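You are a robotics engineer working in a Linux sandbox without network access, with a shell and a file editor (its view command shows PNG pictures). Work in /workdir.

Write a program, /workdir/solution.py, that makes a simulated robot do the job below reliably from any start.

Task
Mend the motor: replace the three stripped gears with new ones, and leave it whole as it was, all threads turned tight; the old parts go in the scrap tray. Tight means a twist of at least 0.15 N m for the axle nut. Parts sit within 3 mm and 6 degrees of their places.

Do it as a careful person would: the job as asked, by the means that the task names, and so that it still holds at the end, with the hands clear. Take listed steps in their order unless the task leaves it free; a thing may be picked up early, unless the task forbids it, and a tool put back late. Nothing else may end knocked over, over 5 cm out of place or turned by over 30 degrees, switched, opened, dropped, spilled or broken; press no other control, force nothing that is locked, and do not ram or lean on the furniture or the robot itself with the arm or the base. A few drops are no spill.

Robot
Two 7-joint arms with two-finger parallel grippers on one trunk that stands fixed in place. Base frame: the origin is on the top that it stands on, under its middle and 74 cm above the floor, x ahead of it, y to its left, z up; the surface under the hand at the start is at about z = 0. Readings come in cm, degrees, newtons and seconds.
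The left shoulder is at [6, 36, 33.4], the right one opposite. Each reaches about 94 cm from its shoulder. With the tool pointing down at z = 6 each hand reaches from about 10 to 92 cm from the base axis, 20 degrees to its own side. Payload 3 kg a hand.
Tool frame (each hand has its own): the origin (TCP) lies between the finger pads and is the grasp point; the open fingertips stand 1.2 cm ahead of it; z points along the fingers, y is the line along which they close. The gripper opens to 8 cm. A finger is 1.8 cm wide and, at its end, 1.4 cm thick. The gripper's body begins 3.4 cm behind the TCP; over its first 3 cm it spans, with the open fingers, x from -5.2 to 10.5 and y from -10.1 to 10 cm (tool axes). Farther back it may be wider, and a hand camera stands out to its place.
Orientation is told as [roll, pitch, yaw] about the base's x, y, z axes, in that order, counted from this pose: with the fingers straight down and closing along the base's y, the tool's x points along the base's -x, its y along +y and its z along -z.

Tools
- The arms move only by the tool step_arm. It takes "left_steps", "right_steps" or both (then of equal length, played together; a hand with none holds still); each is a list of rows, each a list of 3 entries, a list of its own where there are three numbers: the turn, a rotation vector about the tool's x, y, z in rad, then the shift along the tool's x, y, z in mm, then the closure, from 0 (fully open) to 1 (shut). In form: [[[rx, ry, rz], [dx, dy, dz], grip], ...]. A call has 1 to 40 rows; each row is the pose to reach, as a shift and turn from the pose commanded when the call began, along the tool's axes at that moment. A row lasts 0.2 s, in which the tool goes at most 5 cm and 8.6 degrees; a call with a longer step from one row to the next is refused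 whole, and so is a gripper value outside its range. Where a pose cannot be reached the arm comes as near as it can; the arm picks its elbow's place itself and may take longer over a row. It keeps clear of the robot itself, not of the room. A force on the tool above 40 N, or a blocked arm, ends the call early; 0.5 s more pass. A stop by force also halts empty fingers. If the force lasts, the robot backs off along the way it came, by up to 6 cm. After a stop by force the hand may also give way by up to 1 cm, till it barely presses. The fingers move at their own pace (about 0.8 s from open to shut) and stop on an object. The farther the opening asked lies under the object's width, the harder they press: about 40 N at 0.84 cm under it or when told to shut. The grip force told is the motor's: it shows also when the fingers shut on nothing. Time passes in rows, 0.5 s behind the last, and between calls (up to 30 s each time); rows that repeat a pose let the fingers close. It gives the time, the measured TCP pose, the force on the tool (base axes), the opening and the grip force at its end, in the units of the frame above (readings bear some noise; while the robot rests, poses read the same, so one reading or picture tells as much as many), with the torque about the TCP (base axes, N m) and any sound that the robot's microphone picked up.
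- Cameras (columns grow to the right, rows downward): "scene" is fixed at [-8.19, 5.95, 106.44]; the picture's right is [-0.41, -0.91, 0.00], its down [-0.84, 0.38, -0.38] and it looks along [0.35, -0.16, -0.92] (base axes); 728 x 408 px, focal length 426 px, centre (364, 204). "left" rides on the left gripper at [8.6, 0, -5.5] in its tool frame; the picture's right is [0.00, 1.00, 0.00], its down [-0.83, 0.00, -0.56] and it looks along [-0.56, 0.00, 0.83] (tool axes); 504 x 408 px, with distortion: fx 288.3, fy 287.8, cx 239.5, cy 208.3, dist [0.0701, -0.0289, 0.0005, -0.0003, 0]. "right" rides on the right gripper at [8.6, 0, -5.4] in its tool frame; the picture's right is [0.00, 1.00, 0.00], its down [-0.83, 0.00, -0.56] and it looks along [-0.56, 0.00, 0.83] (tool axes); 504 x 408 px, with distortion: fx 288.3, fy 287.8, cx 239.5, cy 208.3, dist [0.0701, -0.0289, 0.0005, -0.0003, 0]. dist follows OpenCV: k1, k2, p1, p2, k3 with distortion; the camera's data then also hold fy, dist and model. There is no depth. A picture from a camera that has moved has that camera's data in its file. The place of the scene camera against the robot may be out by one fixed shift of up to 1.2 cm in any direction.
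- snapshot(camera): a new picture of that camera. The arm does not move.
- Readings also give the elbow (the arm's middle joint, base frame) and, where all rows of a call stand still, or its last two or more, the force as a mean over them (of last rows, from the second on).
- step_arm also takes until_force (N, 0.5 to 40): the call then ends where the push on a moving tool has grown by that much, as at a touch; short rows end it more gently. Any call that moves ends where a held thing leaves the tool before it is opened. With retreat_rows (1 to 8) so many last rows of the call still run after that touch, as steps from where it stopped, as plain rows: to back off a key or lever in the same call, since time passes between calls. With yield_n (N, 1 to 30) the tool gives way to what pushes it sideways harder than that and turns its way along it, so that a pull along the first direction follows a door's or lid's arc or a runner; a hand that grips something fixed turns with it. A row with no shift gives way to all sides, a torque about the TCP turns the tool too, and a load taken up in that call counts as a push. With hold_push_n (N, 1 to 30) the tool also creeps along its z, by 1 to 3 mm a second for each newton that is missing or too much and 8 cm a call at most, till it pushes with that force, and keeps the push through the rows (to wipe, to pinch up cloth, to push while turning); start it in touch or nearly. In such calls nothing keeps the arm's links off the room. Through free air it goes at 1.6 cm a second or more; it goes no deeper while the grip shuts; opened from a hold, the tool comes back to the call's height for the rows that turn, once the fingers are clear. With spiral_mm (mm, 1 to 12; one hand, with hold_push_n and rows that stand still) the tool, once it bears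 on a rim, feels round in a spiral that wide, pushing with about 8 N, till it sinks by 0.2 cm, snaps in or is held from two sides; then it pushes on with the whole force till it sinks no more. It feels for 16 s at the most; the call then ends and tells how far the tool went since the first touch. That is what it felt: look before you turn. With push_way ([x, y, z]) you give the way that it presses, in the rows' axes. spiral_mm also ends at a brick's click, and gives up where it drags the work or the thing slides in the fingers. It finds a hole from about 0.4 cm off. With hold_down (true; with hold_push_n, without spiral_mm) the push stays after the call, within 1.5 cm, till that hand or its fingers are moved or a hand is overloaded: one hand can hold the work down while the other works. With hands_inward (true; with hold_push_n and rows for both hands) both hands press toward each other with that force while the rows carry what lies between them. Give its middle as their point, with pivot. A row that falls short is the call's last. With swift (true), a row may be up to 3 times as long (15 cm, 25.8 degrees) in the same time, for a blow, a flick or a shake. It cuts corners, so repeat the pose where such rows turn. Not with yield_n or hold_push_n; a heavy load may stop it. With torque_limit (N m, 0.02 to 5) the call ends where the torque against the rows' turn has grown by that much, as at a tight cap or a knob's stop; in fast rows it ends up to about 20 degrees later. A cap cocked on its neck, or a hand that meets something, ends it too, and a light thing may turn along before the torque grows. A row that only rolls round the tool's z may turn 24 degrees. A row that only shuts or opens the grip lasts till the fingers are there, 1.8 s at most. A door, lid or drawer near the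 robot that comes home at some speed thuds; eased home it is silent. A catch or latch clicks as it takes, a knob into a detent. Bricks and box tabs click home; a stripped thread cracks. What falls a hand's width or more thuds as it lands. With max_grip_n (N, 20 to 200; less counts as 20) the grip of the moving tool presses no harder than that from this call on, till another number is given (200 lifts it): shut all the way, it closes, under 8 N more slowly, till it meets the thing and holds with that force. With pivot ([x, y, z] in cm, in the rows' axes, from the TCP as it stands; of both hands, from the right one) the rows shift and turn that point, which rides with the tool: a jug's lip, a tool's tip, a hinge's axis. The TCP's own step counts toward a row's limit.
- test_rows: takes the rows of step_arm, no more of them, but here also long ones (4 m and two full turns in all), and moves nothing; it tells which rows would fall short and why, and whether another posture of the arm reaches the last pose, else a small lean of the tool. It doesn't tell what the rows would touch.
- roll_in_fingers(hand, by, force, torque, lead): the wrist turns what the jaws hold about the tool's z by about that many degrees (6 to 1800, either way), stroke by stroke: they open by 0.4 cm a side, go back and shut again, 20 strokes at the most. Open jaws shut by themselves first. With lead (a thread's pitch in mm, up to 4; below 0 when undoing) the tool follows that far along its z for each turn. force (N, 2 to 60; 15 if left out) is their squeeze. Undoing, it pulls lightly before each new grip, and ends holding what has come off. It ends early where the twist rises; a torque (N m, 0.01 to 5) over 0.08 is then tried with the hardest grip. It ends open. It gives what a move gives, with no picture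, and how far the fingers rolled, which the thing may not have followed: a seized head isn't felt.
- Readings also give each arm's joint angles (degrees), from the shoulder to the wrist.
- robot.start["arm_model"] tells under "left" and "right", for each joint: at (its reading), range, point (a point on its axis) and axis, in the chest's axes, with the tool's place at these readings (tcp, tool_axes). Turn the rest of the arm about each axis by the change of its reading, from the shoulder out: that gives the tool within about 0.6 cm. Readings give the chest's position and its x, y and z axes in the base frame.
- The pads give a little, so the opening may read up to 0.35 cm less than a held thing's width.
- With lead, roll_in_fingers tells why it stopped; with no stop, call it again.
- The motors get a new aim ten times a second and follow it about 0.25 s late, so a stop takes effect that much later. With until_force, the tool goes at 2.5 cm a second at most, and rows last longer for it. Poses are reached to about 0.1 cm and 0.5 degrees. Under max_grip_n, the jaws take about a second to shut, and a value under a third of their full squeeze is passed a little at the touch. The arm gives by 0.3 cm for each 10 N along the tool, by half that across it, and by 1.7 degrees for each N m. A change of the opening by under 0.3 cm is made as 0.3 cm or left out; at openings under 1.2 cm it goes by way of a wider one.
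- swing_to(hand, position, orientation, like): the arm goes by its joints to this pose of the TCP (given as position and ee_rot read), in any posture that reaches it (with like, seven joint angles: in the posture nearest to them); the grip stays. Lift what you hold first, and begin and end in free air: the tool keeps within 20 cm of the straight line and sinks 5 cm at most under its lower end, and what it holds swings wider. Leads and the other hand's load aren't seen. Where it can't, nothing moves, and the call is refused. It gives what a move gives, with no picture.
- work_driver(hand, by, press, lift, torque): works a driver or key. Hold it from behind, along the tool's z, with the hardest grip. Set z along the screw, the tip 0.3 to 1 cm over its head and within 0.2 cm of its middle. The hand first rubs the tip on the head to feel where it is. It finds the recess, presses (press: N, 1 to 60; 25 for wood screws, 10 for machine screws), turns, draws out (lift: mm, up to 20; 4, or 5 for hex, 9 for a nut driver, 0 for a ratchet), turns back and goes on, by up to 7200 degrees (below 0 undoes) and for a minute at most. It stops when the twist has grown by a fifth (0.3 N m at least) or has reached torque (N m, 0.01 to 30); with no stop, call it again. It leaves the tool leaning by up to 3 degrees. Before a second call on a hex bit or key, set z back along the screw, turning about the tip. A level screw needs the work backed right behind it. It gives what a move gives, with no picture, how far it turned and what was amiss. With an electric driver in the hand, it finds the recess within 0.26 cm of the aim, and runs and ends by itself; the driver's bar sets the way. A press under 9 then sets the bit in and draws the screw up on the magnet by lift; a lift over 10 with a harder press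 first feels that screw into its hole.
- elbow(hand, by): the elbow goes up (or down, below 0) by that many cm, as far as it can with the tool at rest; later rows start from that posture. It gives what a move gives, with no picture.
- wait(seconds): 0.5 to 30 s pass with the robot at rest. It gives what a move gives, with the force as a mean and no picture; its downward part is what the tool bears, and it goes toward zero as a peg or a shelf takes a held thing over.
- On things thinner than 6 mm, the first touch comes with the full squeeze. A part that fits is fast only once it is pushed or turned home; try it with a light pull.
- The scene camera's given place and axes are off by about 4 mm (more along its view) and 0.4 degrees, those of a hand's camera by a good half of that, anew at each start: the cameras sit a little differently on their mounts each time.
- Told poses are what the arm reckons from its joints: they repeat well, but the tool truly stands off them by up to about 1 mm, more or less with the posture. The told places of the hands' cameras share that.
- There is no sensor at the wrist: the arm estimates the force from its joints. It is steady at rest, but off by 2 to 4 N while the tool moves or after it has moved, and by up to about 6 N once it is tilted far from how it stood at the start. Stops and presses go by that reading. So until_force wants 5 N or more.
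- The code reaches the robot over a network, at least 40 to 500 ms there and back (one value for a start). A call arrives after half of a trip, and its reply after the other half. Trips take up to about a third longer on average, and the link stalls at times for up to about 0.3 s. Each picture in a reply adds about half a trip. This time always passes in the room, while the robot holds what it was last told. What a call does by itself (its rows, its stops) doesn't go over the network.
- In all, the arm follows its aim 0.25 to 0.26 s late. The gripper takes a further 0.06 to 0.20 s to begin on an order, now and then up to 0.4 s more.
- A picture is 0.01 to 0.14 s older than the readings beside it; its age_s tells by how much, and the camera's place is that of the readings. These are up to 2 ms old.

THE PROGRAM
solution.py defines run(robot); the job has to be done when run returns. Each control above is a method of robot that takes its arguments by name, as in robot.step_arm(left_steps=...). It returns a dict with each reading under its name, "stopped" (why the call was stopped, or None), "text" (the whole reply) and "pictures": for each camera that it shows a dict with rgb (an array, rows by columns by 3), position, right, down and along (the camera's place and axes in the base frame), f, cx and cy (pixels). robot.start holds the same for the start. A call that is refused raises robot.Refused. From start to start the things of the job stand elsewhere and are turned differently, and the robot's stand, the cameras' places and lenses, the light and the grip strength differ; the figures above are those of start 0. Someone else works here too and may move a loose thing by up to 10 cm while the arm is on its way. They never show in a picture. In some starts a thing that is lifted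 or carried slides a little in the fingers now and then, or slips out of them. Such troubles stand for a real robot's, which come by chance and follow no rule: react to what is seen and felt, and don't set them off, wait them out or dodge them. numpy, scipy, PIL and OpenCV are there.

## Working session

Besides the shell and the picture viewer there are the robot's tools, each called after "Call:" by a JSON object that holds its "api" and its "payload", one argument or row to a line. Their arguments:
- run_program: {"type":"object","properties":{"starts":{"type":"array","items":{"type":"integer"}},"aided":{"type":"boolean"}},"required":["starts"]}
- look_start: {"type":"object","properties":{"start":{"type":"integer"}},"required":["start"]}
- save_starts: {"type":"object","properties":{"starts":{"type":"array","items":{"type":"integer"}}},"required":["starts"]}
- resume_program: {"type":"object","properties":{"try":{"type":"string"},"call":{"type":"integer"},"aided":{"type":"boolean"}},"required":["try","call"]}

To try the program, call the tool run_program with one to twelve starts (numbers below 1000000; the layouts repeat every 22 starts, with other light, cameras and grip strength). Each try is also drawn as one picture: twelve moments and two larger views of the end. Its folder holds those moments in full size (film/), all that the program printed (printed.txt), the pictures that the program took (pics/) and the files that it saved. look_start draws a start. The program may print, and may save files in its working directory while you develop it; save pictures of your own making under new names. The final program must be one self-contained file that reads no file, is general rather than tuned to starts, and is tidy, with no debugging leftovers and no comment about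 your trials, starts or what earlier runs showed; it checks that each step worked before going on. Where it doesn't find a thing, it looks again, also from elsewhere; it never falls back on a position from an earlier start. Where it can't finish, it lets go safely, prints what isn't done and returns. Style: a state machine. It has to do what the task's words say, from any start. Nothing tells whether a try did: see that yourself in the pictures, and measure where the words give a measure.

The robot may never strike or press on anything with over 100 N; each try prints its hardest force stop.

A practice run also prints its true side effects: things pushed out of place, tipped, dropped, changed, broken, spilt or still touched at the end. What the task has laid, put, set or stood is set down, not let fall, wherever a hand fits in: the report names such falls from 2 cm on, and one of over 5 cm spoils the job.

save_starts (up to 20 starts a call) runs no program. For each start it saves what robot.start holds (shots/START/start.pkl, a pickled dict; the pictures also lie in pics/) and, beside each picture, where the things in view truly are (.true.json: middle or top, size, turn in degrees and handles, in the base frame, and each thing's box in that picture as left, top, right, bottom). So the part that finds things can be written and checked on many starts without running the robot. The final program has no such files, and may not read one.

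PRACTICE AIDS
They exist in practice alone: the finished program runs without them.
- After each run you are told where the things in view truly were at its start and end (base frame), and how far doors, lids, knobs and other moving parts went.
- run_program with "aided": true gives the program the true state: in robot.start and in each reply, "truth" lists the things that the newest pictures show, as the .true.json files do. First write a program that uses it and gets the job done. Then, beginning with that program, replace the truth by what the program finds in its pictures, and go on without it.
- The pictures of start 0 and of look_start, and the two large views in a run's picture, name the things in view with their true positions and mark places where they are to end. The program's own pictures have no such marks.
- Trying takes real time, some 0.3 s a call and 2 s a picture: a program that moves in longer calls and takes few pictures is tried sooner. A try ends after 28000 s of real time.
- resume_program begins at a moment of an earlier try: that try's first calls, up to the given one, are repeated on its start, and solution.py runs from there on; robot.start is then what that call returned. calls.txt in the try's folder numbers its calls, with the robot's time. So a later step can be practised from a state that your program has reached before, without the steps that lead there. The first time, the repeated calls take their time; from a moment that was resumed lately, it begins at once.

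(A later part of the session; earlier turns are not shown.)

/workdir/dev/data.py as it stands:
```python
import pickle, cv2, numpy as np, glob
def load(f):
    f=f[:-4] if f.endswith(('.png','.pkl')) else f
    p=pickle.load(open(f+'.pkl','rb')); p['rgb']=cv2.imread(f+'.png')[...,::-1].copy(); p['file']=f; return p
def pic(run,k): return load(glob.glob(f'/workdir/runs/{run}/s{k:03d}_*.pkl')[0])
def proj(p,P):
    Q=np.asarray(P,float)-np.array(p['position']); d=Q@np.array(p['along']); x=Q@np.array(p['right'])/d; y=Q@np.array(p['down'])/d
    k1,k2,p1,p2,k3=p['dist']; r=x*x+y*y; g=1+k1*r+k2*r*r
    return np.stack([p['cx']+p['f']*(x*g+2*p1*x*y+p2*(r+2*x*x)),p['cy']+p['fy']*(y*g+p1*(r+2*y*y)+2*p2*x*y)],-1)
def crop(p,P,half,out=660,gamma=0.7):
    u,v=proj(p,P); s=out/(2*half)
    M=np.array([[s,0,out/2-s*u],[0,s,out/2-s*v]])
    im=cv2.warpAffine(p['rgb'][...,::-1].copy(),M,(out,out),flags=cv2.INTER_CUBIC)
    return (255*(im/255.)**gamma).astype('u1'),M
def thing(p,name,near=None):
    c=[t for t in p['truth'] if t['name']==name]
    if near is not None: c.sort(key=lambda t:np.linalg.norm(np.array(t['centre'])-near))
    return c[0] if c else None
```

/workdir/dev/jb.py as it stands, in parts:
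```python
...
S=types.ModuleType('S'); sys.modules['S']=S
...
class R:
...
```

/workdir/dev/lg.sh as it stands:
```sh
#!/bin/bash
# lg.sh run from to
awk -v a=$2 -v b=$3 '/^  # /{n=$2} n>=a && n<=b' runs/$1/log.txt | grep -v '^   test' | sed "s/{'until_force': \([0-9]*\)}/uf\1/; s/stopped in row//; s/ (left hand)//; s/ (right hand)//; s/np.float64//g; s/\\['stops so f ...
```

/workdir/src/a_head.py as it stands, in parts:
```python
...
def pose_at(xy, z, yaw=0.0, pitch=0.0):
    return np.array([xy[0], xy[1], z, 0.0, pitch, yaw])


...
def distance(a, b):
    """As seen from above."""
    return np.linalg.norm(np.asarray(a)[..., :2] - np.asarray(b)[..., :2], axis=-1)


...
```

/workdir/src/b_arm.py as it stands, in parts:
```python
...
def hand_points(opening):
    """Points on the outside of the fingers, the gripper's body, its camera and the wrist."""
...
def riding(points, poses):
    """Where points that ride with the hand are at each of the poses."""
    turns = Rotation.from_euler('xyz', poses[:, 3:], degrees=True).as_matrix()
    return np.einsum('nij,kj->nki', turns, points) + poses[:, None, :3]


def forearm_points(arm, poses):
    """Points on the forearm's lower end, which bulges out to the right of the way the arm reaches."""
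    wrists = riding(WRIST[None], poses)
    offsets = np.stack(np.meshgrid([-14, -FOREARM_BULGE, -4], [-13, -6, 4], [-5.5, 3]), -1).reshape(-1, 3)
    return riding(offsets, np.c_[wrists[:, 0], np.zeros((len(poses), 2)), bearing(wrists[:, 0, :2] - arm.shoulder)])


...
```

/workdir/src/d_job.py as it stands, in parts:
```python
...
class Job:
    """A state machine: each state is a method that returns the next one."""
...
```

```bash
cd /workdir && cat solution.py | head -60; python - <<'P'
import pickle
s=pickle.load(open('/workdir/shots/0/start.pkl','rb'))
import pprint
pprint.pprint(s['arm_model'],width=200)
P
```

```text
"""Mend the hub motor: take it apart, scrap the stripped gears, fit new ones and close it again.

Lengths are in cm and angles in degrees. A pose is [x, y, z, roll, pitch, yaw] in the base frame.
The pose of a part is that of the middle of its underside. The hand's frame has its origin at the
TCP and lies like the base frame when the fingers point straight down at yaw 0, so its camera
stands on its -x side and a positive pitch leans the hand away from the camera.
"""
from dataclasses import dataclass
from itertools import islice, product

import cv2
import numpy as np
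from scipy import ndimage
from scipy.spatial.transform import Rotation


# ---------------------------------------------------------------- geometry

def pose_at(xy, z, yaw=0.0, pitch=0.0):
    return np.array([xy[0], xy[1], z, 0.0, pitch, yaw])


def raised(pose, by):
    return pose + [0, 0, by, 0, 0, 0]


def turned(pose, by):
    return pose + [0, 0, 0, 0, 0, by]


def at_height(pose, z):
    return raised(pose, z - pose[2])


def wrap(angle, period=360.0):
    return (angle + period / 2) % period - period / 2


def heading(angle):
    angle = np.radians(angle)
    return np.stack([np.cos(angle), np.sin(angle)], -1)


def bearing(vector):
    return np.degrees(np.arctan2(vector[..., 1], vector[..., 0]))


def distance(a, b):
    """As seen from above."""
    return np.linalg.norm(np.asarray(a)[..., :2] - np.asarray(b)[..., :2], axis=-1)


def frame(pose):
    matrix = np.eye(4)
    matrix[:3, :3] = Rotation.from_euler('xyz', pose[3:], degrees=True).as_matrix()
    matrix[:3, 3] = pose[:3]
    return matrix


def pose_of(matrix, yaw_near=0.0):
{'left': {'at': [34.37, 0.21, 5.88, 113.04, 0.01, 66.79, 40.25],
          'axis': [[0.0, 0.0, -1.0], [0.5645, 0.8254, 0.0], [-0.0031, 0.0021, -1.0], [0.6462, 0.7632, -0.0004], [-0.7011, 0.5938, 0.3948], [0.6461, 0.7632, -0.0006], [0.001, -0.0001, 1.0]],
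          'point': [[6.0, 36.0, 0.0], [6.0, 36.0, 0.0], [6.1, 35.93, 31.6], [12.39, 30.6, 31.57], [41.8, 5.7, 23.99], [41.8, 5.7, 23.99], [48.51, 0.01, 13.29]],
          'range': [[-164.0, 164.0], [-99.0, 99.0], [-164.0, 164.0], [6.0, 174.0], [-164.0, 164.0], [-33.0, 179.0], [-209.0, 119.0]],
          'slides': [False, False, False, False, False, False, False],
          'tcp': [48.5, 0.01, 3.29],
          'tool_axes': [[-1.0, 0.0, 0.001], [0.0, 1.0, 0.0001], [-0.001, 0.0001, -1.0]]},
 'right': {'at': [-15.43, -30.85, -0.81, 145.36, -0.45, 65.48, -15.94],
           'axis': [[0.0, 0.0, 1.0], [0.2661, 0.9639, 0.0], [-0.4943, 0.1365, 0.8585], [0.2778, 0.9606, 0.0073], [0.8749, -0.2499, -0.4149], [0.2746, 0.9615, 0.0], [0.0002, 0.0, -1.0]],
           'point': [[6.0, -36.0, 0.0], [6.0, -36.0, 0.0], [-9.62, -31.69, 27.13], [-2.82, -33.69, 31.36], [34.05, -44.28, 22.94], [34.05, -44.28, 22.94], [42.51, -46.7, 12.24]],
           'range': [[-164.0, 164.0], [-99.0, 99.0], [-164.0, 164.0], [6.0, 174.0], [-164.0, 164.0], [-33.0, 179.0], [-209.0, 119.0]],
           'slides': [False, False, False, False, False, False, False],
           'tcp': [42.51, -46.7, 2.24],
           'tool_axes': [[-1.0, -0.0001, -0.0002], [-0.0001, 1.0, 0.0], [0.0002, 0.0, -1.0]]}}
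```

```bash
cd /workdir && ./dev/lg.sh 028_start170 199 212 220; ./dev/lg.sh 028_start174 200 216 200; grep SURVEY runs/028_start170/log.txt; cat runs/030_start170/printed.txt | head -50; cat runs/030_start170/solution.py | tail -40
```

```text
  # 199 534.7 r678   [16.72,-11.0,9.67] [-0.1,-0.5,-61.1] [0.3,0.8,0.4] 5.42 [38.4,18.5,35.5,140.2,-24.8,26.2,33.8]  
  # 200 536.8 r679   [16.62,-10.96,19.01] [-0.1,-0.5,-61.1] [0.9,2.2,-2.1] 5.42 [31.1,1.9,46.0,140.6,-2.4,37.5,17.9]  
STATE check_seat new gear
   pic s036_check_seat_new (call 201)
  . SEAT new gear [ 0.01  0.   -0.01  0.   -0.   -0.48]
STATE move_done new gear
STATE next_move new gear
STATE reach_for_loose_part new gear
  # 203 542.8 r685   [21.43,-35.77,9.67] [-0.2,0.0,-150.1] [1.0,1.9,-1.9] 5.72 [44.3,63.3,50.0,75.8,-49.8,63.5,-49.8]  
   pic s037_reach_for_loose_part_new (call 204)
STATE grasp new gear
  # 205 545.0 r688   [21.5,-35.64,5.86] [-0.2,0.0,-150.1] [1.0,0.9,0.2] 5.72 [45.5,66.4,47.7,75.0,-51.0,60.6,-49.5]  
  # 206 547.8 r690  uf7 [21.4,-35.67,3.72] [0.3,0.0,-150.1] [1.3,0.8,1.2] 5.72 [56.2,60.7,29.9,76.1,-33.7,51.8,-55.9]  
  # 207 550.0 r692   [21.41,-35.67,3.72] [0.3,0.0,-150.1] [1.6,0.7,1.1] 4.22 [56.1,60.7,29.9,76.1,-33.7,51.8,-55.9]  
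STATE lift new gear
  # 208 551.1 r693   [21.42,-35.69,3.86] [0.3,0.0,-150.1] [0.8,1.0,0.6] 4.22 [56.1,60.6,30.0,76.1,-33.7,51.8,-55.9]  ["left hand out of reach, approached as far as the arm can: row 2 (row 2: the arm would meet the robot'
lift: a pose is out of reach
STATE recover new gear
   pic s038_recover_new (call 209)
  # 210 552.4 r695   [21.4,-35.7,3.92] [0.3,0.0,-150.1] [0.7,1.5,0.4] 4.22 [56.1,60.5,30.0,76.2,-33.6,51.9,-55.9]  ["left hand out of reach, approached as far as the arm can: row 1 (row 1: the arm would meet the robot's 
recover: a pose is out of reach
STATE recover new gear
   pic s039_recover_new (call 211)
  # 212 553.5 r697   [21.4,-35.69,3.92] [0.3,0.0,-150.1] [0.7,1.3,0.2] 4.22 [56.1,60.5,30.0,76.2,-33.6,51.9,-55.9]  ["left hand out of reach, approached as far as the arm can: row 1 (row 1: the arm would meet the robot's
recover: a pose is out of reach
STATE recover new gear
   pic s040_recover_new (call 213)
  # 200 529.1 r675  uf10 [16.7,-1.08,9.76] [0.2,0.2,-60.1] [0.2,-4.0,1.7] 4.22 [46.7,3.9,25.9,158.4,-5.9,18.4,18.1]  
  . FIT new gear [ 0.04 -0.07  0.01 -0.01 -0.12  0.29]
  # 201 530.6 r677   [16.71,-1.07,9.74] [0.2,0.4,-60.1] [-1.4,-0.5,0.0] 5.42 [46.7,4.0,26.0,158.3,-5.8,18.7,18.0]  
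  # 202 532.6 r678   [16.67,-1.03,19.12] [0.3,0.3,-60.1] [-1.1,-1.2,-0.6] 5.42 [49.5,-15.0,26.1,157.3,10.6,37.1,6.2]  
STATE check_seat new gear
   pic s036_check_seat_new (call 203)
  . SEAT new gear [-0.02 -0.01 -0.02  0.   -0.    0.23]
STATE move_done new gear
STATE next_move new gear
STATE reach_for_loose_part new gear
  # 205 537.3 r683   [20.15,-28.81,9.55] [-0.4,-0.1,-135.0] [-1.1,-1.8,-1.0] 5.72 [54.5,41.3,25.8,99.6,-23.5,44.9,-43.2]  
   pic s037_reach_for_loose_part_new (call 206)
STATE grasp new gear
  # 207 539.6 r685   [20.12,-28.88,5.85] [0.0,0.1,-134.9] [-1.1,-0.9,0.6] 5.72 [56.1,45.2,23.9,98.6,-25.7,41.8,-41.8]  
  # 208 541.7 r687  uf7 [20.14,-28.97,4.58] [0.0,0.1,-134.9] [-1.7,-0.8,0.2] 5.72 [58.6,46.2,20.9,98.0,-23.7,40.3,-42.9]  ["left hand out of reach, approached as far as the arm can: row 7 (row 7: the 
  # 209 543.5 r688   [20.13,-28.96,4.56] [0.0,0.1,-135.3] [-1.0,-1.1,0.3] 4.18 [58.6,46.2,21.0,98.0,-23.8,40.3,-43.2]  
STATE lift new gear
  # 210 545.2 r690   [20.1,-28.96,7.05] [0.0,0.1,-135.3] [-0.7,-1.0,0.7] 4.18 [64.9,41.7,14.1,99.4,-14.6,40.7,-48.6]  
  # 211 546.3 r691   [20.16,-28.96,9.51] [0.0,0.1,-135.3] [-0.8,-0.8,-0.7] 4.18 [64.2,39.0,15.0,99.9,-14.0,43.0,-49.0]  
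STATE carry new gear
   pic s038_carry_new (call 212)
  . HELD [  0.03  -0.02  -2.26  -0.07   0.08 139.76] [  0.05   0.    -2.26  -0.07   0.08 139.89]
STATE fit new gear
fit: no way leads there
STATE recover new gear
   pic s039_recover_new (call 222)
  . SURVEY [15.   -8.01  5.   -0.02  0.01  9.98] [-0.15  0.03  0.2  -0.12  0.05  0.09] [ 21.71  16.2   -0.     0.     0.01 -70.16] [35.63 -8.06  0.   -0.   -0.07  3.68] [38. 24.]
-150 3.7  28   23b  22b  21b  20b  17b  12b   -    - 
-150 7  28   23b  22o  21b  20b  17b  11b   -    - 
-150 11  28o  23o  21b  18o  16o  14o  11o   -    - 
-150 16  28   24o  20o  18o  16o  14o  11o   -    - 
-150 22  28   21o  21o  18o  15o  14o  11o   -    - 
-150 30  28   28   19o  17o  17o  15o  12o   -    - 
-200 3.7  28   21o  22b  22b  22b  21b  19b  11b   - 
-200 7  28   22o  22b  21b  22b  21b  19b  11b   - 
-200 11  28o  23o  20o  21o  21b  21b  18b   -    - 
-200 16  28o  24o  21o  20o  18o  17o  12o   -    - 
-200 22  28   22o  21o  21o  19o  17o  16o  13o   - 
-200 30  28   28   20o  20o  19o  17o  16o  14o   - 
-100 3.7  28   26o  27b  26b  23b  16b   -    -    - 
-100 7  28   27o  27b  26b  23b  16b   -    -    - 
-100 11  28o  26b  26b  25b  22b  14o  11o   -    - 
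-100 16  28o  24o  23o  21o  18b  14o  11o   -    - 
-100 22  28   25o  23o  22o  20o  17o  11o   -    - 
-100 30  28   28   24o  22o  21o  19o  12o   -    - 
        depth, across, z = local(pose, points)
        face = (z - LEAFLET_SLOPE * depth) / np.hypot(1, LEAFLET_SLOPE)
        return np.max([face, abs(across) - LEAFLET_WIDTH / 2, depth - LEAFLET_DEPTH, z - LEAFLET_HEIGHT], 0)
    return gap


def riding(points, poses):
    """Where points that ride with the hand are at each of the poses."""
    turns = Rotation.from_euler('xyz', poses[:, 3:], degrees=True).as_matrix()
    return np.einsum('nij,kj->nki', turns, points) + poses[:, None, :3]


def forearm_points(arm, poses):
    """Points on the forearm's lower end, which bulges out to the right of the way the arm reaches."""
    wrists = riding(WRIST[None], poses)
    offsets = np.stack(np.meshgrid([-14, -FOREARM_BULGE, -4], [-13, -6, 4], [-5.5, 3]), -1).reshape(-1, 3)
    return riding(offsets, np.c_[wrists[:, 0], np.zeros((len(poses), 2)), bearing(wrists[:, 0, :2] - arm.shoulder)])


def cramp(arm, poses):
    """By how much the wrist comes nearer to its own shoulder, or goes farther from it, than suits the elbow."""
    wrists = riding(WRIST[None], np.atleast_2d(poses))[:, 0]
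    span = np.hypot(distance(wrists, arm.shoulder) - FOREARM_BULGE, wrists[:, 2] - SHOULDER_HEIGHT)
    return max(0.0, SPANS[0] - span.min(), span.max() - SPANS[1])

import re
def run(robot):
    arm=Arm(robot,'left'); arm.opening=5.7
    arm.move(arm.pose+[6,0,0,0,0,0]); robot.elbow(hand='left',by=15); arm.read(robot.wait(seconds=0.5))
    for yaw in (-150,-200,-100):
      for z in (3.7,7,11,16,22,30):
        out=[]
        for y in (-44,-40,-36,-32,-28,-24,-20,-16,-12):
            path=[pose_at([28,y],z,yaw)]+[pose_at([x,y],z,yaw) for x in np.arange(26,9,-1.0)]
            t=robot.test_rows(**arm.rows(path))['text']
            m=re.search(r'row (\d+)',t.split('short:')[1]) if 'short:' in t else None
            k=int(m.group(1)) if m else 99
            why='b' if 'body' in t else 'o' if 'other arm' in t else 'j' if 'joint' in t else ' '
            out.append(f'{29-k if k>1 else 28:3d}{why}' if m else '  - ')
        print(yaw,z,*out)
```

View /workdir/runs/028_start170/film.png

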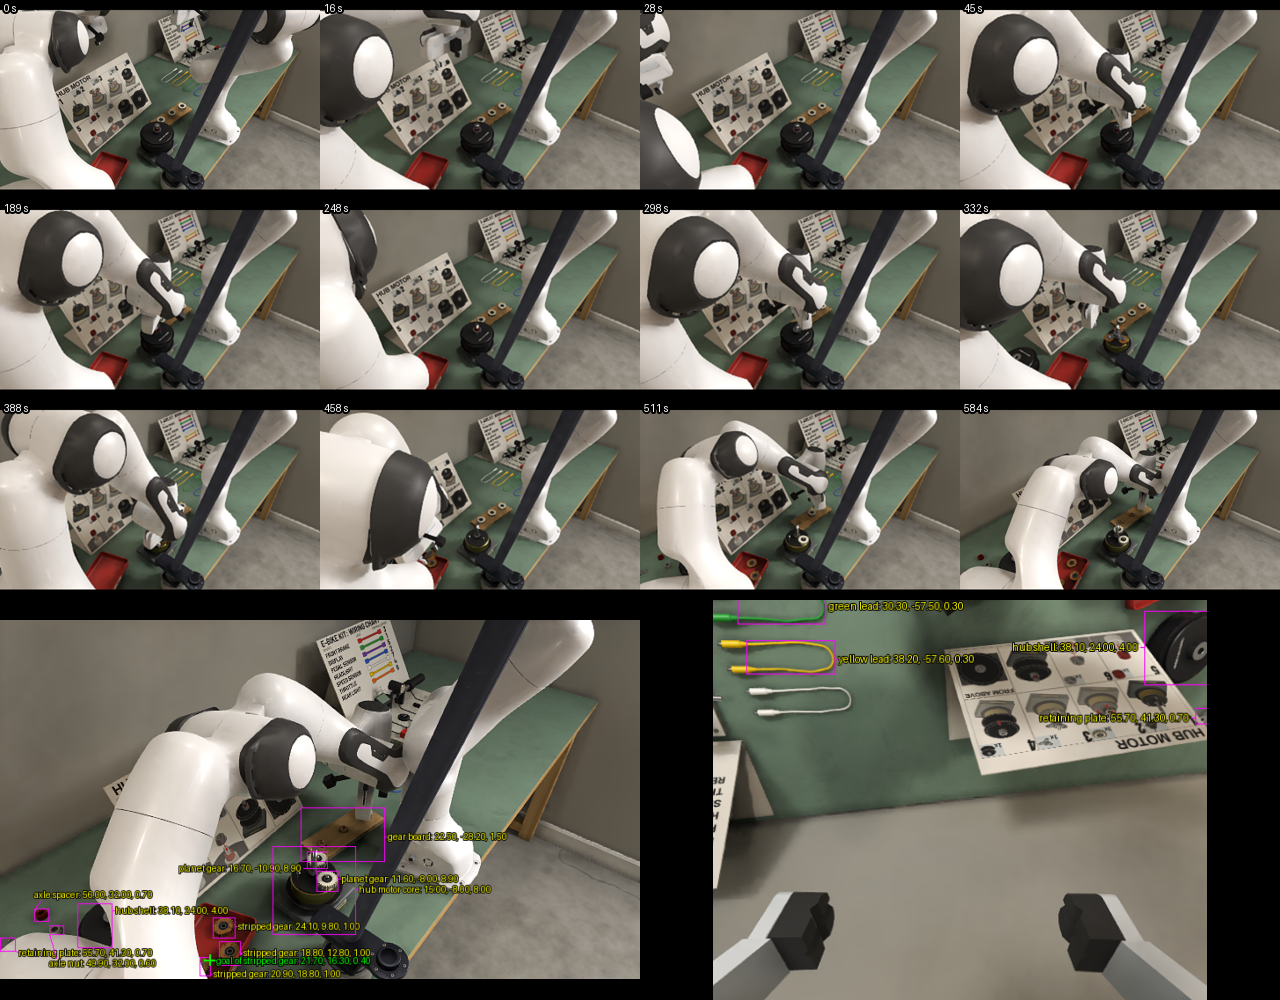

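```bash
cd /workdir && ls shots | head -50 | tr '\n' ' '; ls shots/0 shots/0/*; cat > dev/t11.py <<'P'
from jb import *
rows=[l.split() for l in open('/workdir/runs/030_start170/printed.txt') if l.strip()]
j=S.Job(R()); arm=j.arms['left']
ys=(-44,-40,-36,-32,-28,-24,-20,-16,-12)
hp=S.hand_points(5.7)
for r in rows:
    yaw,z=float(r[0]),float(r[1]); out=[]
    for y,c in zip(ys,r[2:]):
        if c=='-' or c.startswith('28'): out.append('      -      '); continue
        x=float(c[:-1])-0.5; pose=S.pose_at([x,y],z,yaw)[None]
        p=S.riding(hp,pose)[0]; d=S.distance(p,[6,-36]); k=d.argmin()
        f=S.forearm_points(arm,pose)[0]; df=S.distance(f,[6,-36]).min()
        out.append(f'{c[-1]}{d[k]:4.1f}@{p[k,2]:2.0f} f{df:4.1f}')
    print(f'{yaw:5.0f} {z:4.1f}',*out[1:8])
P
cd dev && python t11.py
```

```text
0 1 10 11 12 13 14 15 16 17 18 19 2 20 21 22 23 24 25 26 27 28 29 3 30 31 32 33 34 35 36 37 38 39 4 5 6 7 8 9 shots/0/start.pkl

shots/0:
pics
start.pkl

shots/0/pics:
000_left.json
000_left.png
000_left.true.json
000_right.json
000_right.png
000_right.true.json
000_scene.json
000_scene.png
000_scene.true.json
 -150  3.7 b10.2@ 7 f 2.7 b 9.4@16 f 2.3 b 8.9@16 f 5.3 b 9.2@16 f 9.2 b10.0@16 f14.0 b10.4@16 f19.4       -      
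 -150  7.0 b10.2@10 f 2.7 o 9.4@19 f 2.3 b 8.9@19 f 5.3 b 9.2@19 f 9.2 b10.0@19 f14.0 b 9.8@10 f19.6       -      
 -150 11.0 o10.2@14 f 2.7 b 8.4@23 f 1.7 o 5.9@23 f 6.1 o 6.1@23 f10.8 o 8.2@23 f15.3 o 9.8@14 f19.6       -      
 -150 16.0 o11.2@19 f 3.3 o 7.4@28 f 1.5 o 5.9@28 f 6.1 o 6.1@28 f10.8 o 8.2@28 f15.3 o 9.8@19 f19.6       -      
 -150 22.0 o 8.4@25 f 2.2 o 8.4@34 f 1.7 o 5.9@34 f 6.1 o 5.6@34 f11.4 o 8.2@34 f15.3 o 9.8@25 f19.6       -      
 -150 30.0       -       o 6.4@42 f 2.0 o 4.9@42 f 6.7 o 6.8@42 f10.3 o 8.9@42 f15.0 o10.4@42 f19.4       -      
 -200  3.7 o 8.6@16 f 2.2 b 9.7@16 f 2.3 b 9.7@16 f 5.4 b10.0@ 7 f 9.0 b 9.6@ 7 f12.9 b10.1@ 7 f17.1 b10.2@ 7 f23.5
 -200  7.0 o 9.6@19 f 2.3 b 9.7@19 f 2.3 b 8.7@19 f 5.3 b10.0@10 f 9.0 b 9.6@10 f12.9 b10.1@10 f17.1 b10.2@10 f23.5
 -200 11.0 o10.5@23 f 2.7 o 7.7@23 f 1.5 o 8.7@23 f 5.3 b 9.0@14 f 9.1 b 9.6@14 f12.9 b 9.4@14 f17.4       -      
 -200 16.0 o11.5@28 f 3.3 o 8.7@28 f 1.7 o 7.7@28 f 5.4 o 6.0@19 f 9.8 o 6.0@19 f14.0 o 7.1@19 f19.4       -      
 -200 22.0 o 9.6@34 f 2.3 o 8.7@34 f 1.7 o 8.7@34 f 5.3 o 7.0@25 f 9.5 o 6.0@25 f14.0 o 8.3@25 f18.2 o11.0@25 f23.2
 -200 30.0       -       o 7.7@42 f 1.5 o 7.7@42 f 5.4 o 7.0@33 f 9.5 o 6.0@33 f14.0 o 8.3@33 f18.2 o11.4@33 f22.9
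 -100  3.7 o 9.9@ 7 f 4.9 b10.2@ 7 f 6.9 b 9.8@ 7 f 7.3 b 9.8@ 7 f 9.1 b 9.3@16 f14.5       -             -      
 -100  7.0 o10.9@10 f 5.8 b10.2@10 f 6.9 b 9.8@10 f 7.3 b 9.8@10 f 9.1 b 9.3@19 f14.5       -             -      
 -100 11.0 b 9.9@14 f 4.9 b 9.2@14 f 5.9 b 8.9@14 f 6.6 b 9.2@14 f 9.0 o 8.5@23 f15.3 o10.2@23 f19.6       -      
 -100 16.0 o 7.9@19 f 3.3 o 6.2@19 f 3.1 o 5.5@19 f 5.3 b 7.5@28 f 9.8 o 8.5@28 f15.3 o10.2@28 f19.6       -      
 -100 22.0 o 8.9@25 f 4.1 o 6.2@25 f 3.1 o 6.3@25 f 5.4 o 8.2@25 f 9.2 o 9.8@34 f14.0 o10.2@34 f19.6       -      
 -100 30.0       -       o 7.2@33 f 4.0 o 6.3@33 f 5.4 o 8.7@33 f 9.1 o11.0@42 f13.3 o10.5@42 f19.4       -      
```

```bash
cd /workdir && python - <<'P'
import json,numpy as np
for s in range(22):
    T={}
    for c in ('scene','left','right'):
        d=json.load(open(f'shots/{s}/pics/000_{c}.true.json'))
        items=d if isinstance(d,list) else d.get('things',d)
        for t in items: T[(t['name'],tuple(np.round(t.get('middle',t.get('top')),0)))]=t
    g=[np.array(t.get('middle',t.get('top')))[:2] for k,t in T.items() if k[0]=='planet gear']
    m=[t for k,t in T.items() if 'core' in k[0] or 'shell' in k[0]]
    tr=[t.get('middle',t.get('top')) for k,t in T.items() if 'tray' in k[0]]
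    print(s,m[0].get('middle')[:2] if m else None,[ (round(p[0]),round(p[1]),round(np.hypot(p[0]-6,p[1]+36),1)) for p in g],tr)
P
```

```text
AttributeError: 'NoneType' object has no attribute 'rint'

The above exception was the direct cause of the following exception:

Traceback (most recent call last):
  File "<stdin>", line 7, in <module>
TypeError: loop of ufunc does not support argument 0 of type NoneType which has no callable rint method
```

```bash
cd /workdir && head -c 700 shots/0/pics/000_scene.true.json; cat dev/data.py dev/tr.py
```

```text
{"time_s": 0.0, "things": [{"name": "planet gear", "centre": [25.6, -20.7, 2.9], "size": [4.3, 4.3, 1.2], "yaw": -96.0, "tilt": 0, "foot_top_z": [2.3, 3.5], "box": [393, 201, 410, 218]}, {"name": "planet gear", "centre": [24.8, -28.2, 2.9], "size": [4.3, 4.3, 1.2], "yaw": -65.0, "tilt": 0, "foot_top_z": [2.3, 3.5], "box": [419, 193, 436, 210]}, {"name": "planet gear", "centre": [24.0, -35.6, 2.9], "size": [4.3, 4.3, 1.2], "yaw": -34.0, "tilt": 0, "foot_top_z": [2.3, 3.5], "box": [446, 185, 463, 202]}, {"name": "hub shell", "centre": [15.0, -8.0, 9.0], "size": [13.9, 13.9, 8.0], "yaw": -90.0, "tilt": 0, "foot_top_z": [5.0, 13.0], "box": [345, 229, 405, 292]}, {"name": "axle nut", "centre": [1import pickle, cv2, numpy as np, glob
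def load(f):
    f=f[:-4] if f.endswith(('.png','.pkl')) else f
    p=pickle.load(open(f+'.pkl','rb')); p['rgb']=cv2.imread(f+'.png')[...,::-1].copy(); p['file']=f; return p
def pic(run,k): return load(glob.glob(f'/workdir/runs/{run}/s{k:03d}_*.pkl')[0])
def proj(p,P):
    Q=np.asarray(P,float)-np.array(p['position']); d=Q@np.array(p['along']); x=Q@np.array(p['right'])/d; y=Q@np.array(p['down'])/d
    k1,k2,p1,p2,k3=p['dist']; r=x*x+y*y; g=1+k1*r+k2*r*r
    return np.stack([p['cx']+p['f']*(x*g+2*p1*x*y+p2*(r+2*x*x)),p['cy']+p['fy']*(y*g+p1*(r+2*y*y)+2*p2*x*y)],-1)
def crop(p,P,half,out=660,gamma=0.7):
    u,v=proj(p,P); s=out/(2*half)
    M=np.array([[s,0,out/2-s*u],[0,s,out/2-s*v]])
    im=cv2.warpAffine(p['rgb'][...,::-1].copy(),M,(out,out),flags=cv2.INTER_CUBIC)
    return (255*(im/255.)**gamma).astype('u1'),M
def thing(p,name,near=None):
    c=[t for t in p['truth'] if t['name']==name]
    if near is not None: c.sort(key=lambda t:np.linalg.norm(np.array(t['centre'])-near))
    return c[0] if c else None
import sys,glob,pickle
d=sys.argv[1]; names=sys.argv[2:]
for f in sorted(glob.glob(d+'/s*.pkl')):
    p=pickle.load(open(f,'rb'))
    print(f.split('/')[-1][:-4], [ (t['name'][:6],[round(x,2) for x in t.get('centre',t.get('top'))],round(t.get('yaw',0),1),round(t.get('tilt',0),1)) for t in (p['truth'] or []) if any(n in t['name'] for n in names)])
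```

```bash
cd /workdir && python - <<'P'
import json,numpy as np
for s in range(22):
    T={}
    for c in ('scene','left','right'):
        d=json.load(open(f'shots/{s}/pics/000_{c}.true.json'))
        for t in d['things']:
            p=t.get('centre',t.get('top'))
            T[(t['name'],tuple(np.round(p,0)))]=p
    g=[p for k,p in T.items() if k[0]=='planet gear']
    m=[p for k,p in T.items() if 'shell' in k[0]]
    tr=[p[:2] for k,p in T.items() if 'tray' in k[0]]
    print(s,m[0][:2] if m else None,[ (round(p[0]),round(p[1]),float(round(np.hypot(p[0]-6,p[1]+36),1))) for p in g],tr)
P
```

```text
0 [15.0, -8.0] [(26, -21, 24.9), (25, -28, 20.4), (24, -36, 18.0)] []
1 [15.0, -8.0] [(27, -23, 25.0), (25, -30, 20.1), (23, -37, 17.1)] []
2 [15.0, -8.0] [(24, -20, 23.6), (23, -28, 19.0), (22, -36, 16.5)] []
3 [15.0, 2.0] [(21, -15, 25.7), (21, -23, 19.9), (21, -30, 15.9)] []
4 [15.0, 2.0] [(24, -14, 27.9), (23, -22, 22.1), (22, -29, 17.5)] []
5 [15.0, -8.0] [(27, -24, 24.2), (26, -32, 20.1), (24, -39, 18.3)] []
6 [15.0, -8.0] [(26, -34, 20.1), (27, -41, 21.6)] []
7 [15.0, -8.0] [(27, -23, 24.8), (26, -30, 20.5), (24, -38, 18.5)] []
8 [15.0, 2.0] [(22, -15, 26.9), (23, -22, 21.7), (23, -30, 18.1)] []
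9 [15.0, -8.0] [(23, -21, 22.8), (22, -28, 18.3), (22, -36, 16.1)] []
10 [15.0, 12.0] [(20, -3, 35.9), (22, -11, 29.9), (23, -18, 24.9)] [[25.0, 32.9]]
11 [15.0, 2.0] [(24, -14, 28.2), (24, -21, 22.9), (24, -29, 19.0)] [[25.9, 27.8]]
12 [15.0, 2.0] [(25, -13, 29.9), (22, -20, 22.7), (19, -27, 15.9)] []
13 [15.0, -8.0] [(27, -25, 23.6), (25, -32, 19.0), (22, -40, 16.7)] []
14 [15.0, -8.0] [(26, -22, 24.9), (25, -29, 19.9), (23, -36, 16.9)] []
15 [15.0, 2.0] [(23, -14, 27.5), (24, -22, 22.4), (24, -30, 18.9)] []
16 [15.0, -8.0] [(23, -21, 23.1), (22, -28, 18.2), (22, -36, 15.5)] []
17 [15.0, -8.0] [(23, -24, 20.4), (24, -32, 18.1), (24, -39, 18.7)] []
18 [15.0, -8.0] [(26, -25, 22.6), (26, -32, 19.9), (26, -40, 20.0)] []
19 [15.0, -8.0] [(25, -23, 23.1), (25, -30, 20.0), (25, -38, 19.5)] []
20 [15.0, 2.0] [(22, -14, 27.5), (21, -21, 21.2), (20, -29, 16.1)] []
21 [15.0, -8.0] [(24, -22, 22.9), (26, -29, 20.8), (27, -36, 21.4)] []
```

```bash
cd /workdir && for f in runs/02[2-8]*/log.txt; do awk -v f=$f '/^STATE/{s=$2" "$3} /^  # /{l=$0} /\. FIT new/{print f, l}' $f; done | sed 's/.*runs\///; s/\/log.txt//' | grep -o '^[^ ]*\|\[[^]]*\] \[[^]]*\]' | paste - - - | awk '{split($3,a,/[][,]/); if (a[3]>4||a[3]<-4) print $1,$2,$3}'; grep -n "17" src_v1/a_head.py src_v2/a_head.py src_v3/a_head.py | head; sed -n '/def hand_points/,/^def table_top/p' src_v1/b_arm.py
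```

```text
024_start142 [16.72,14.99,9.74] [-0.5,15.0,54.0]
028_start164 [16.63,14.89,9.82] [-0.1,14.5,53.8]
src_v1/a_head.py:108:OLD_GEAR = Kind('stripped gear', 2.175, 1.2, 8.3, PIN_TOP, 1.4, 4.2)
src_v1/a_head.py:109:NEW_GEAR = Kind('new gear', 2.175, 1.2, 8.3, PIN_TOP, 1.4, 4.2)
src_v2/a_head.py:115:OLD_GEAR = Kind('stripped gear', 2.175, 1.2, 8.3, PIN_TOP, 1.4, 4.2, 5.4, 17)
src_v2/a_head.py:116:NEW_GEAR = Kind('new gear', 2.175, 1.2, 8.3, PIN_TOP, 1.4, 4.2, 5.4, 17)
src_v3/a_head.py:128:OLD_GEAR = Kind('stripped gear', 2.175, 1.2, 8.3, PIN_TOP, 1.4, 4.2, 5.4, 17, reversible=True)
src_v3/a_head.py:129:NEW_GEAR = Kind('new gear', 2.175, 1.2, 8.3, PIN_TOP, 1.4, 4.2, 5.4, 17, reversible=True)
def hand_points(opening):
    """Points on the outside of the fingers, the gripper's body, its camera and the wrist."""
    def block(xs, ys, zs):
        return np.stack(np.meshgrid(xs, ys, zs), -1).reshape(-1, 3)
    both = np.array([-1, 1])
    around = heading(np.arange(0, 360, 45))
    return np.vstack([
        block(0.9 * both, (opening / 2 + 1.4) * both, [-1.2]),
        block(1.0 * both, (opening / 2 + 1.7) * both, [0.7]),
        block(1.1 * both, (opening / 2 + 2.8) * both, [2.4]),
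        block(2.2 * both, np.linspace(-10.1, 10.1, 9), [3.4, 10]),
        block([5.2], 1.7 * both, [4.5, 9]),
        block([-10.5, -8, -5], 2.3 * both, [3.6, 9]),
        *[np.c_[6.5 * around, np.full(8, z)] for z in (12, 19, 26)]])


def table_top(points):
```

View /workdir/runs/028_start170/film/11.png

```text
The path /workdir/runs/028_start170/film/11.png does not exist. Please provide a valid path.
```

```bash
cd /workdir && grep -v '^  # \|^   test' runs/028_start171/log.txt | awk '/left the fingers/{f=1} f' | head -90 | cut -c1-150; python dev/tr.py runs/028_start171 nut | sed -n 8,14p | cut -c1-150
```

```text
fit: the part has left the fingers
STATE recover axle nut
   pic s057_recover_axle (call 302)
STATE search axle nut
   pic s058_search_axle (call 306)
   pic s059_search_axle (call 309)
   pic s060_search_axle (call 312)
  . EXAMINE [63.41 41.97  0.6 ] 0.4798021955587334 [ 62.89  42.38   1.28 118.15 -55.88 -20.53]
FOUND [ 62.89  42.38   1.28 118.15 -55.88 -20.53]
STATE reach_for_loose_part axle nut
reach_for_loose_part: no way leads there
STATE recover axle nut
   pic s061_recover_axle (call 313)
STATE search axle nut
   pic s062_search_axle (call 318)
   pic s063_search_axle (call 321)
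   pic s064_search_axle (call 324)
  . EXAMINE [63.37 41.66  0.6 ] 0.3075263626583649 [ 62.89  42.42   1.28 121.37 -56.19 -22.59]
   pic s065_search_axle (call 327)
   pic s066_search_axle (call 330)
   pic s067_search_axle (call 333)
   pic s068_search_axle (call 336)
  . EXAMINE [35.19 62.49  0.6 ] 0.2805981267910812 [  33.17   62.84    0.26 -171.67  -77.79   81.33]
   pic s069_search_axle (call 339)
   pic s070_search_axle (call 342)
  . EXAMINE [37.38 62.49  0.6 ] 0.2511460581849489 [ 35.85  62.96   0.4  166.04 -76.46 109.  ]
   pic s071_search_axle (call 345)
   pic s072_search_axle (call 348)
   pic s073_search_axle (call 351)
   pic s074_search_axle (call 354)
  . EXAMINE [32.02 32.88  0.6 ] 0.17388145022348184 [  34.58   34.34    3.73  106.79   16.2  -154.54]
   pic s075_search_axle (call 357)
   pic s076_search_axle (call 360)
   pic s077_search_axle (call 363)
   pic s078_search_axle (call 366)
   pic s079_search_axle (call 370)
  . EXAMINE [ 15.77 -26.88   2.1 ] 0.14280316340233745 [ 18.11 -22.6    2.54  98.58 -42.    92.81]
   pic s080_search_axle (call 373)
   pic s081_search_axle (call 377)
  . EXAMINE [ 36.71 -25.32   2.1 ] 0.3797549547257123 [ 38.3  -28.88   0.76 102.57 -14.79 157.44]
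   pic s082_search_axle (call 380)
   pic s083_search_axle (call 383)
   pic s084_search_axle (call 386)
  . EXAMINE [ 26.08 -30.01   2.1 ] 0.21764575360193963 [ 27.12 -26.92   4.02  22.6  -42.12 -65.69]
   pic s085_search_axle (call 389)
   pic s086_search_axle (call 392)
  . EXAMINE [ 27.33 -20.95   2.1 ] 0.28291177941544565 [ 26.4  -23.01  -0.52  44.78 -31.2  -56.1 ]
   pic s087_search_axle (call 395)
   pic s088_search_axle (call 399)
  . EXAMINE [ 35.77 -31.57   2.1 ] 0.38763971962423704 [  39.15  -26.79    5.45 -178.84  -74.98  -63.56]
FOUND [  39.15  -26.79    5.45 -178.84  -74.98  -63.56]
STATE reach_for_loose_part axle nut
reach_for_loose_part: no way leads there
STATE recover axle nut
   pic s089_recover_axle (call 400)
STATE search axle nut
   pic s090_search_axle (call 405)
   pic s091_search_axle (call 408)
   pic s092_search_axle (call 411)
  . EXAMINE [ 37.02 -27.51   2.1 ] 0.3898927256280446 [ 36.28 -26.23   1.39  99.47 -57.99  84.5 ]
FOUND [ 36.28 -26.23   1.39  99.47 -57.99  84.5 ]
STATE reach_for_loose_part axle nut
reach_for_loose_part: no way leads there
STATE recover axle nut
   pic s093_recover_axle (call 412)
STATE search axle nut
   pic s094_search_axle (call 417)
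   pic s095_search_axle (call 420)
   pic s096_search_axle (call 424)
  . EXAMINE [ 19.83 -22.51   2.1 ] 0.21340985597909276 [  19.53  -21.76    0.65  109.78  -26.67 -176.35]
   pic s097_search_axle (call 427)
   pic s098_search_axle (call 430)
  . EXAMINE [ 27.65 -40.32   2.1 ] 0.34702665473191985 [ 25.87 -41.34   0.82  93.32 -29.95   4.44]
FOUND [ 25.87 -41.34   0.82  93.32 -29.95   4.44]
STATE reach_for_loose_part axle nut
reach_for_loose_part: no way leads there
STATE recover axle nut
   pic s099_recover_axle (call 431)
STATE search axle nut
   pic s100_search_axle (call 436)
   pic s101_search_axle (call 440)
   pic s102_search_axle (call 443)
   pic s103_search_axle (call 446)
  . EXAMINE [ 25.15 -24.07   2.1 ] 0.07810638053499594 [ 24.39 -26.19   3.54  35.52 -16.19  -4.84]
   pic s104_search_axle (call 450)
   pic s105_search_axle (call 453)
   pic s106_search_axle (call 456)
  . EXAMINE [ 25.15 -21.88   2.1 ] 0.23693827795822442 [ 23.49 -25.35   5.03  20.29 -50.45 156.35]
   pic s107_search_axle (call 459)
   pic s108_search_axle (call 462)
s007_carry_axle [('axle n', [15.0, -8.0, 19.5], -89.0, 1)]
s008_set_aside_axle [('axle n', [50.1, 32.1, 6.6], 25.0, 0)]
s009_set_aside_axle [('axle n', [50.0, 32.2, 0.6], 25.0, 0)]
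s010_carry_spacer [('axle n', [50.0, 32.2, 0.6], 25.0, 0)]
s011_set_aside_spacer [('axle n', [50.0, 32.2, 0.6], 25.0, 0)]
s012_set_aside_spacer [('axle n', [50.0, 32.2, 0.6], 25.0, 0)]
s013_carry_hub [('axle n', [50.0, 32.2, 0.6], 25.0, 0)]
```

```bash
cd /workdir/dev && cat mont.py && cat > t12.py <<'P'
from jb import *
ims=[]
for k,P in [(58,[63.2,42,1]),(59,[63.2,42,1]),(60,[63.2,42,1]),(63,[63.2,42,1]),(64,[63.2,42,1]),(80,[38.3,-28.9,1]),(87,[39,-26.8,5]),(98,[25.9,-41.3,1])]:
    p=pic('028_start171',k); im,M=crop(p,P,60,out=320); ims.append(im)
cv2.imwrite('/tmp/m.png',np.vstack([np.hstack(ims[:4]),np.hstack(ims[4:])]))
print(thing(pic('028_start171',59),'axle nut'), thing(pic('028_start171',1),'gear board'))
P
python t12.py
```

```text
import sys, cv2, numpy as np
def mont(files, out, cols=3, scale=1.0, crop=None):
    ims=[cv2.imread(f) if isinstance(f,str) else f for f in files]
    if crop: ims=[i[crop[1]:crop[3],crop[0]:crop[2]] for i in ims]
    if scale!=1: ims=[cv2.resize(i,None,fx=scale,fy=scale,interpolation=cv2.INTER_CUBIC if scale>1 else cv2.INTER_AREA) for i in ims]
    h=max(i.shape[0] for i in ims); w=max(i.shape[1] for i in ims)
    rows=(len(ims)+cols-1)//cols
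    M=np.zeros((rows*h,cols*w,3),np.uint8)
    for k,i in enumerate(ims):
        i=i.copy()
        if isinstance(files[k],str): cv2.putText(i,files[k].split('/')[-1][:-4],(3,12),0,0.4,(0,255,255),1)
        M[k//cols*h:k//cols*h+i.shape[0],k%cols*w:k%cols*w+i.shape[1]]=i
    cv2.imwrite(out,M)
if __name__=='__main__':
    mont(sys.argv[4:],sys.argv[1],int(sys.argv[2]),float(sys.argv[3]))
{'name': 'axle nut', 'centre': [62.9, 41.9, 1.1], 'size': [2.5, 2.5, 1.2], 'yaw': 14.0, 'tilt': 107, 'foot_top_z': [-0.7, 2.9]} None
```

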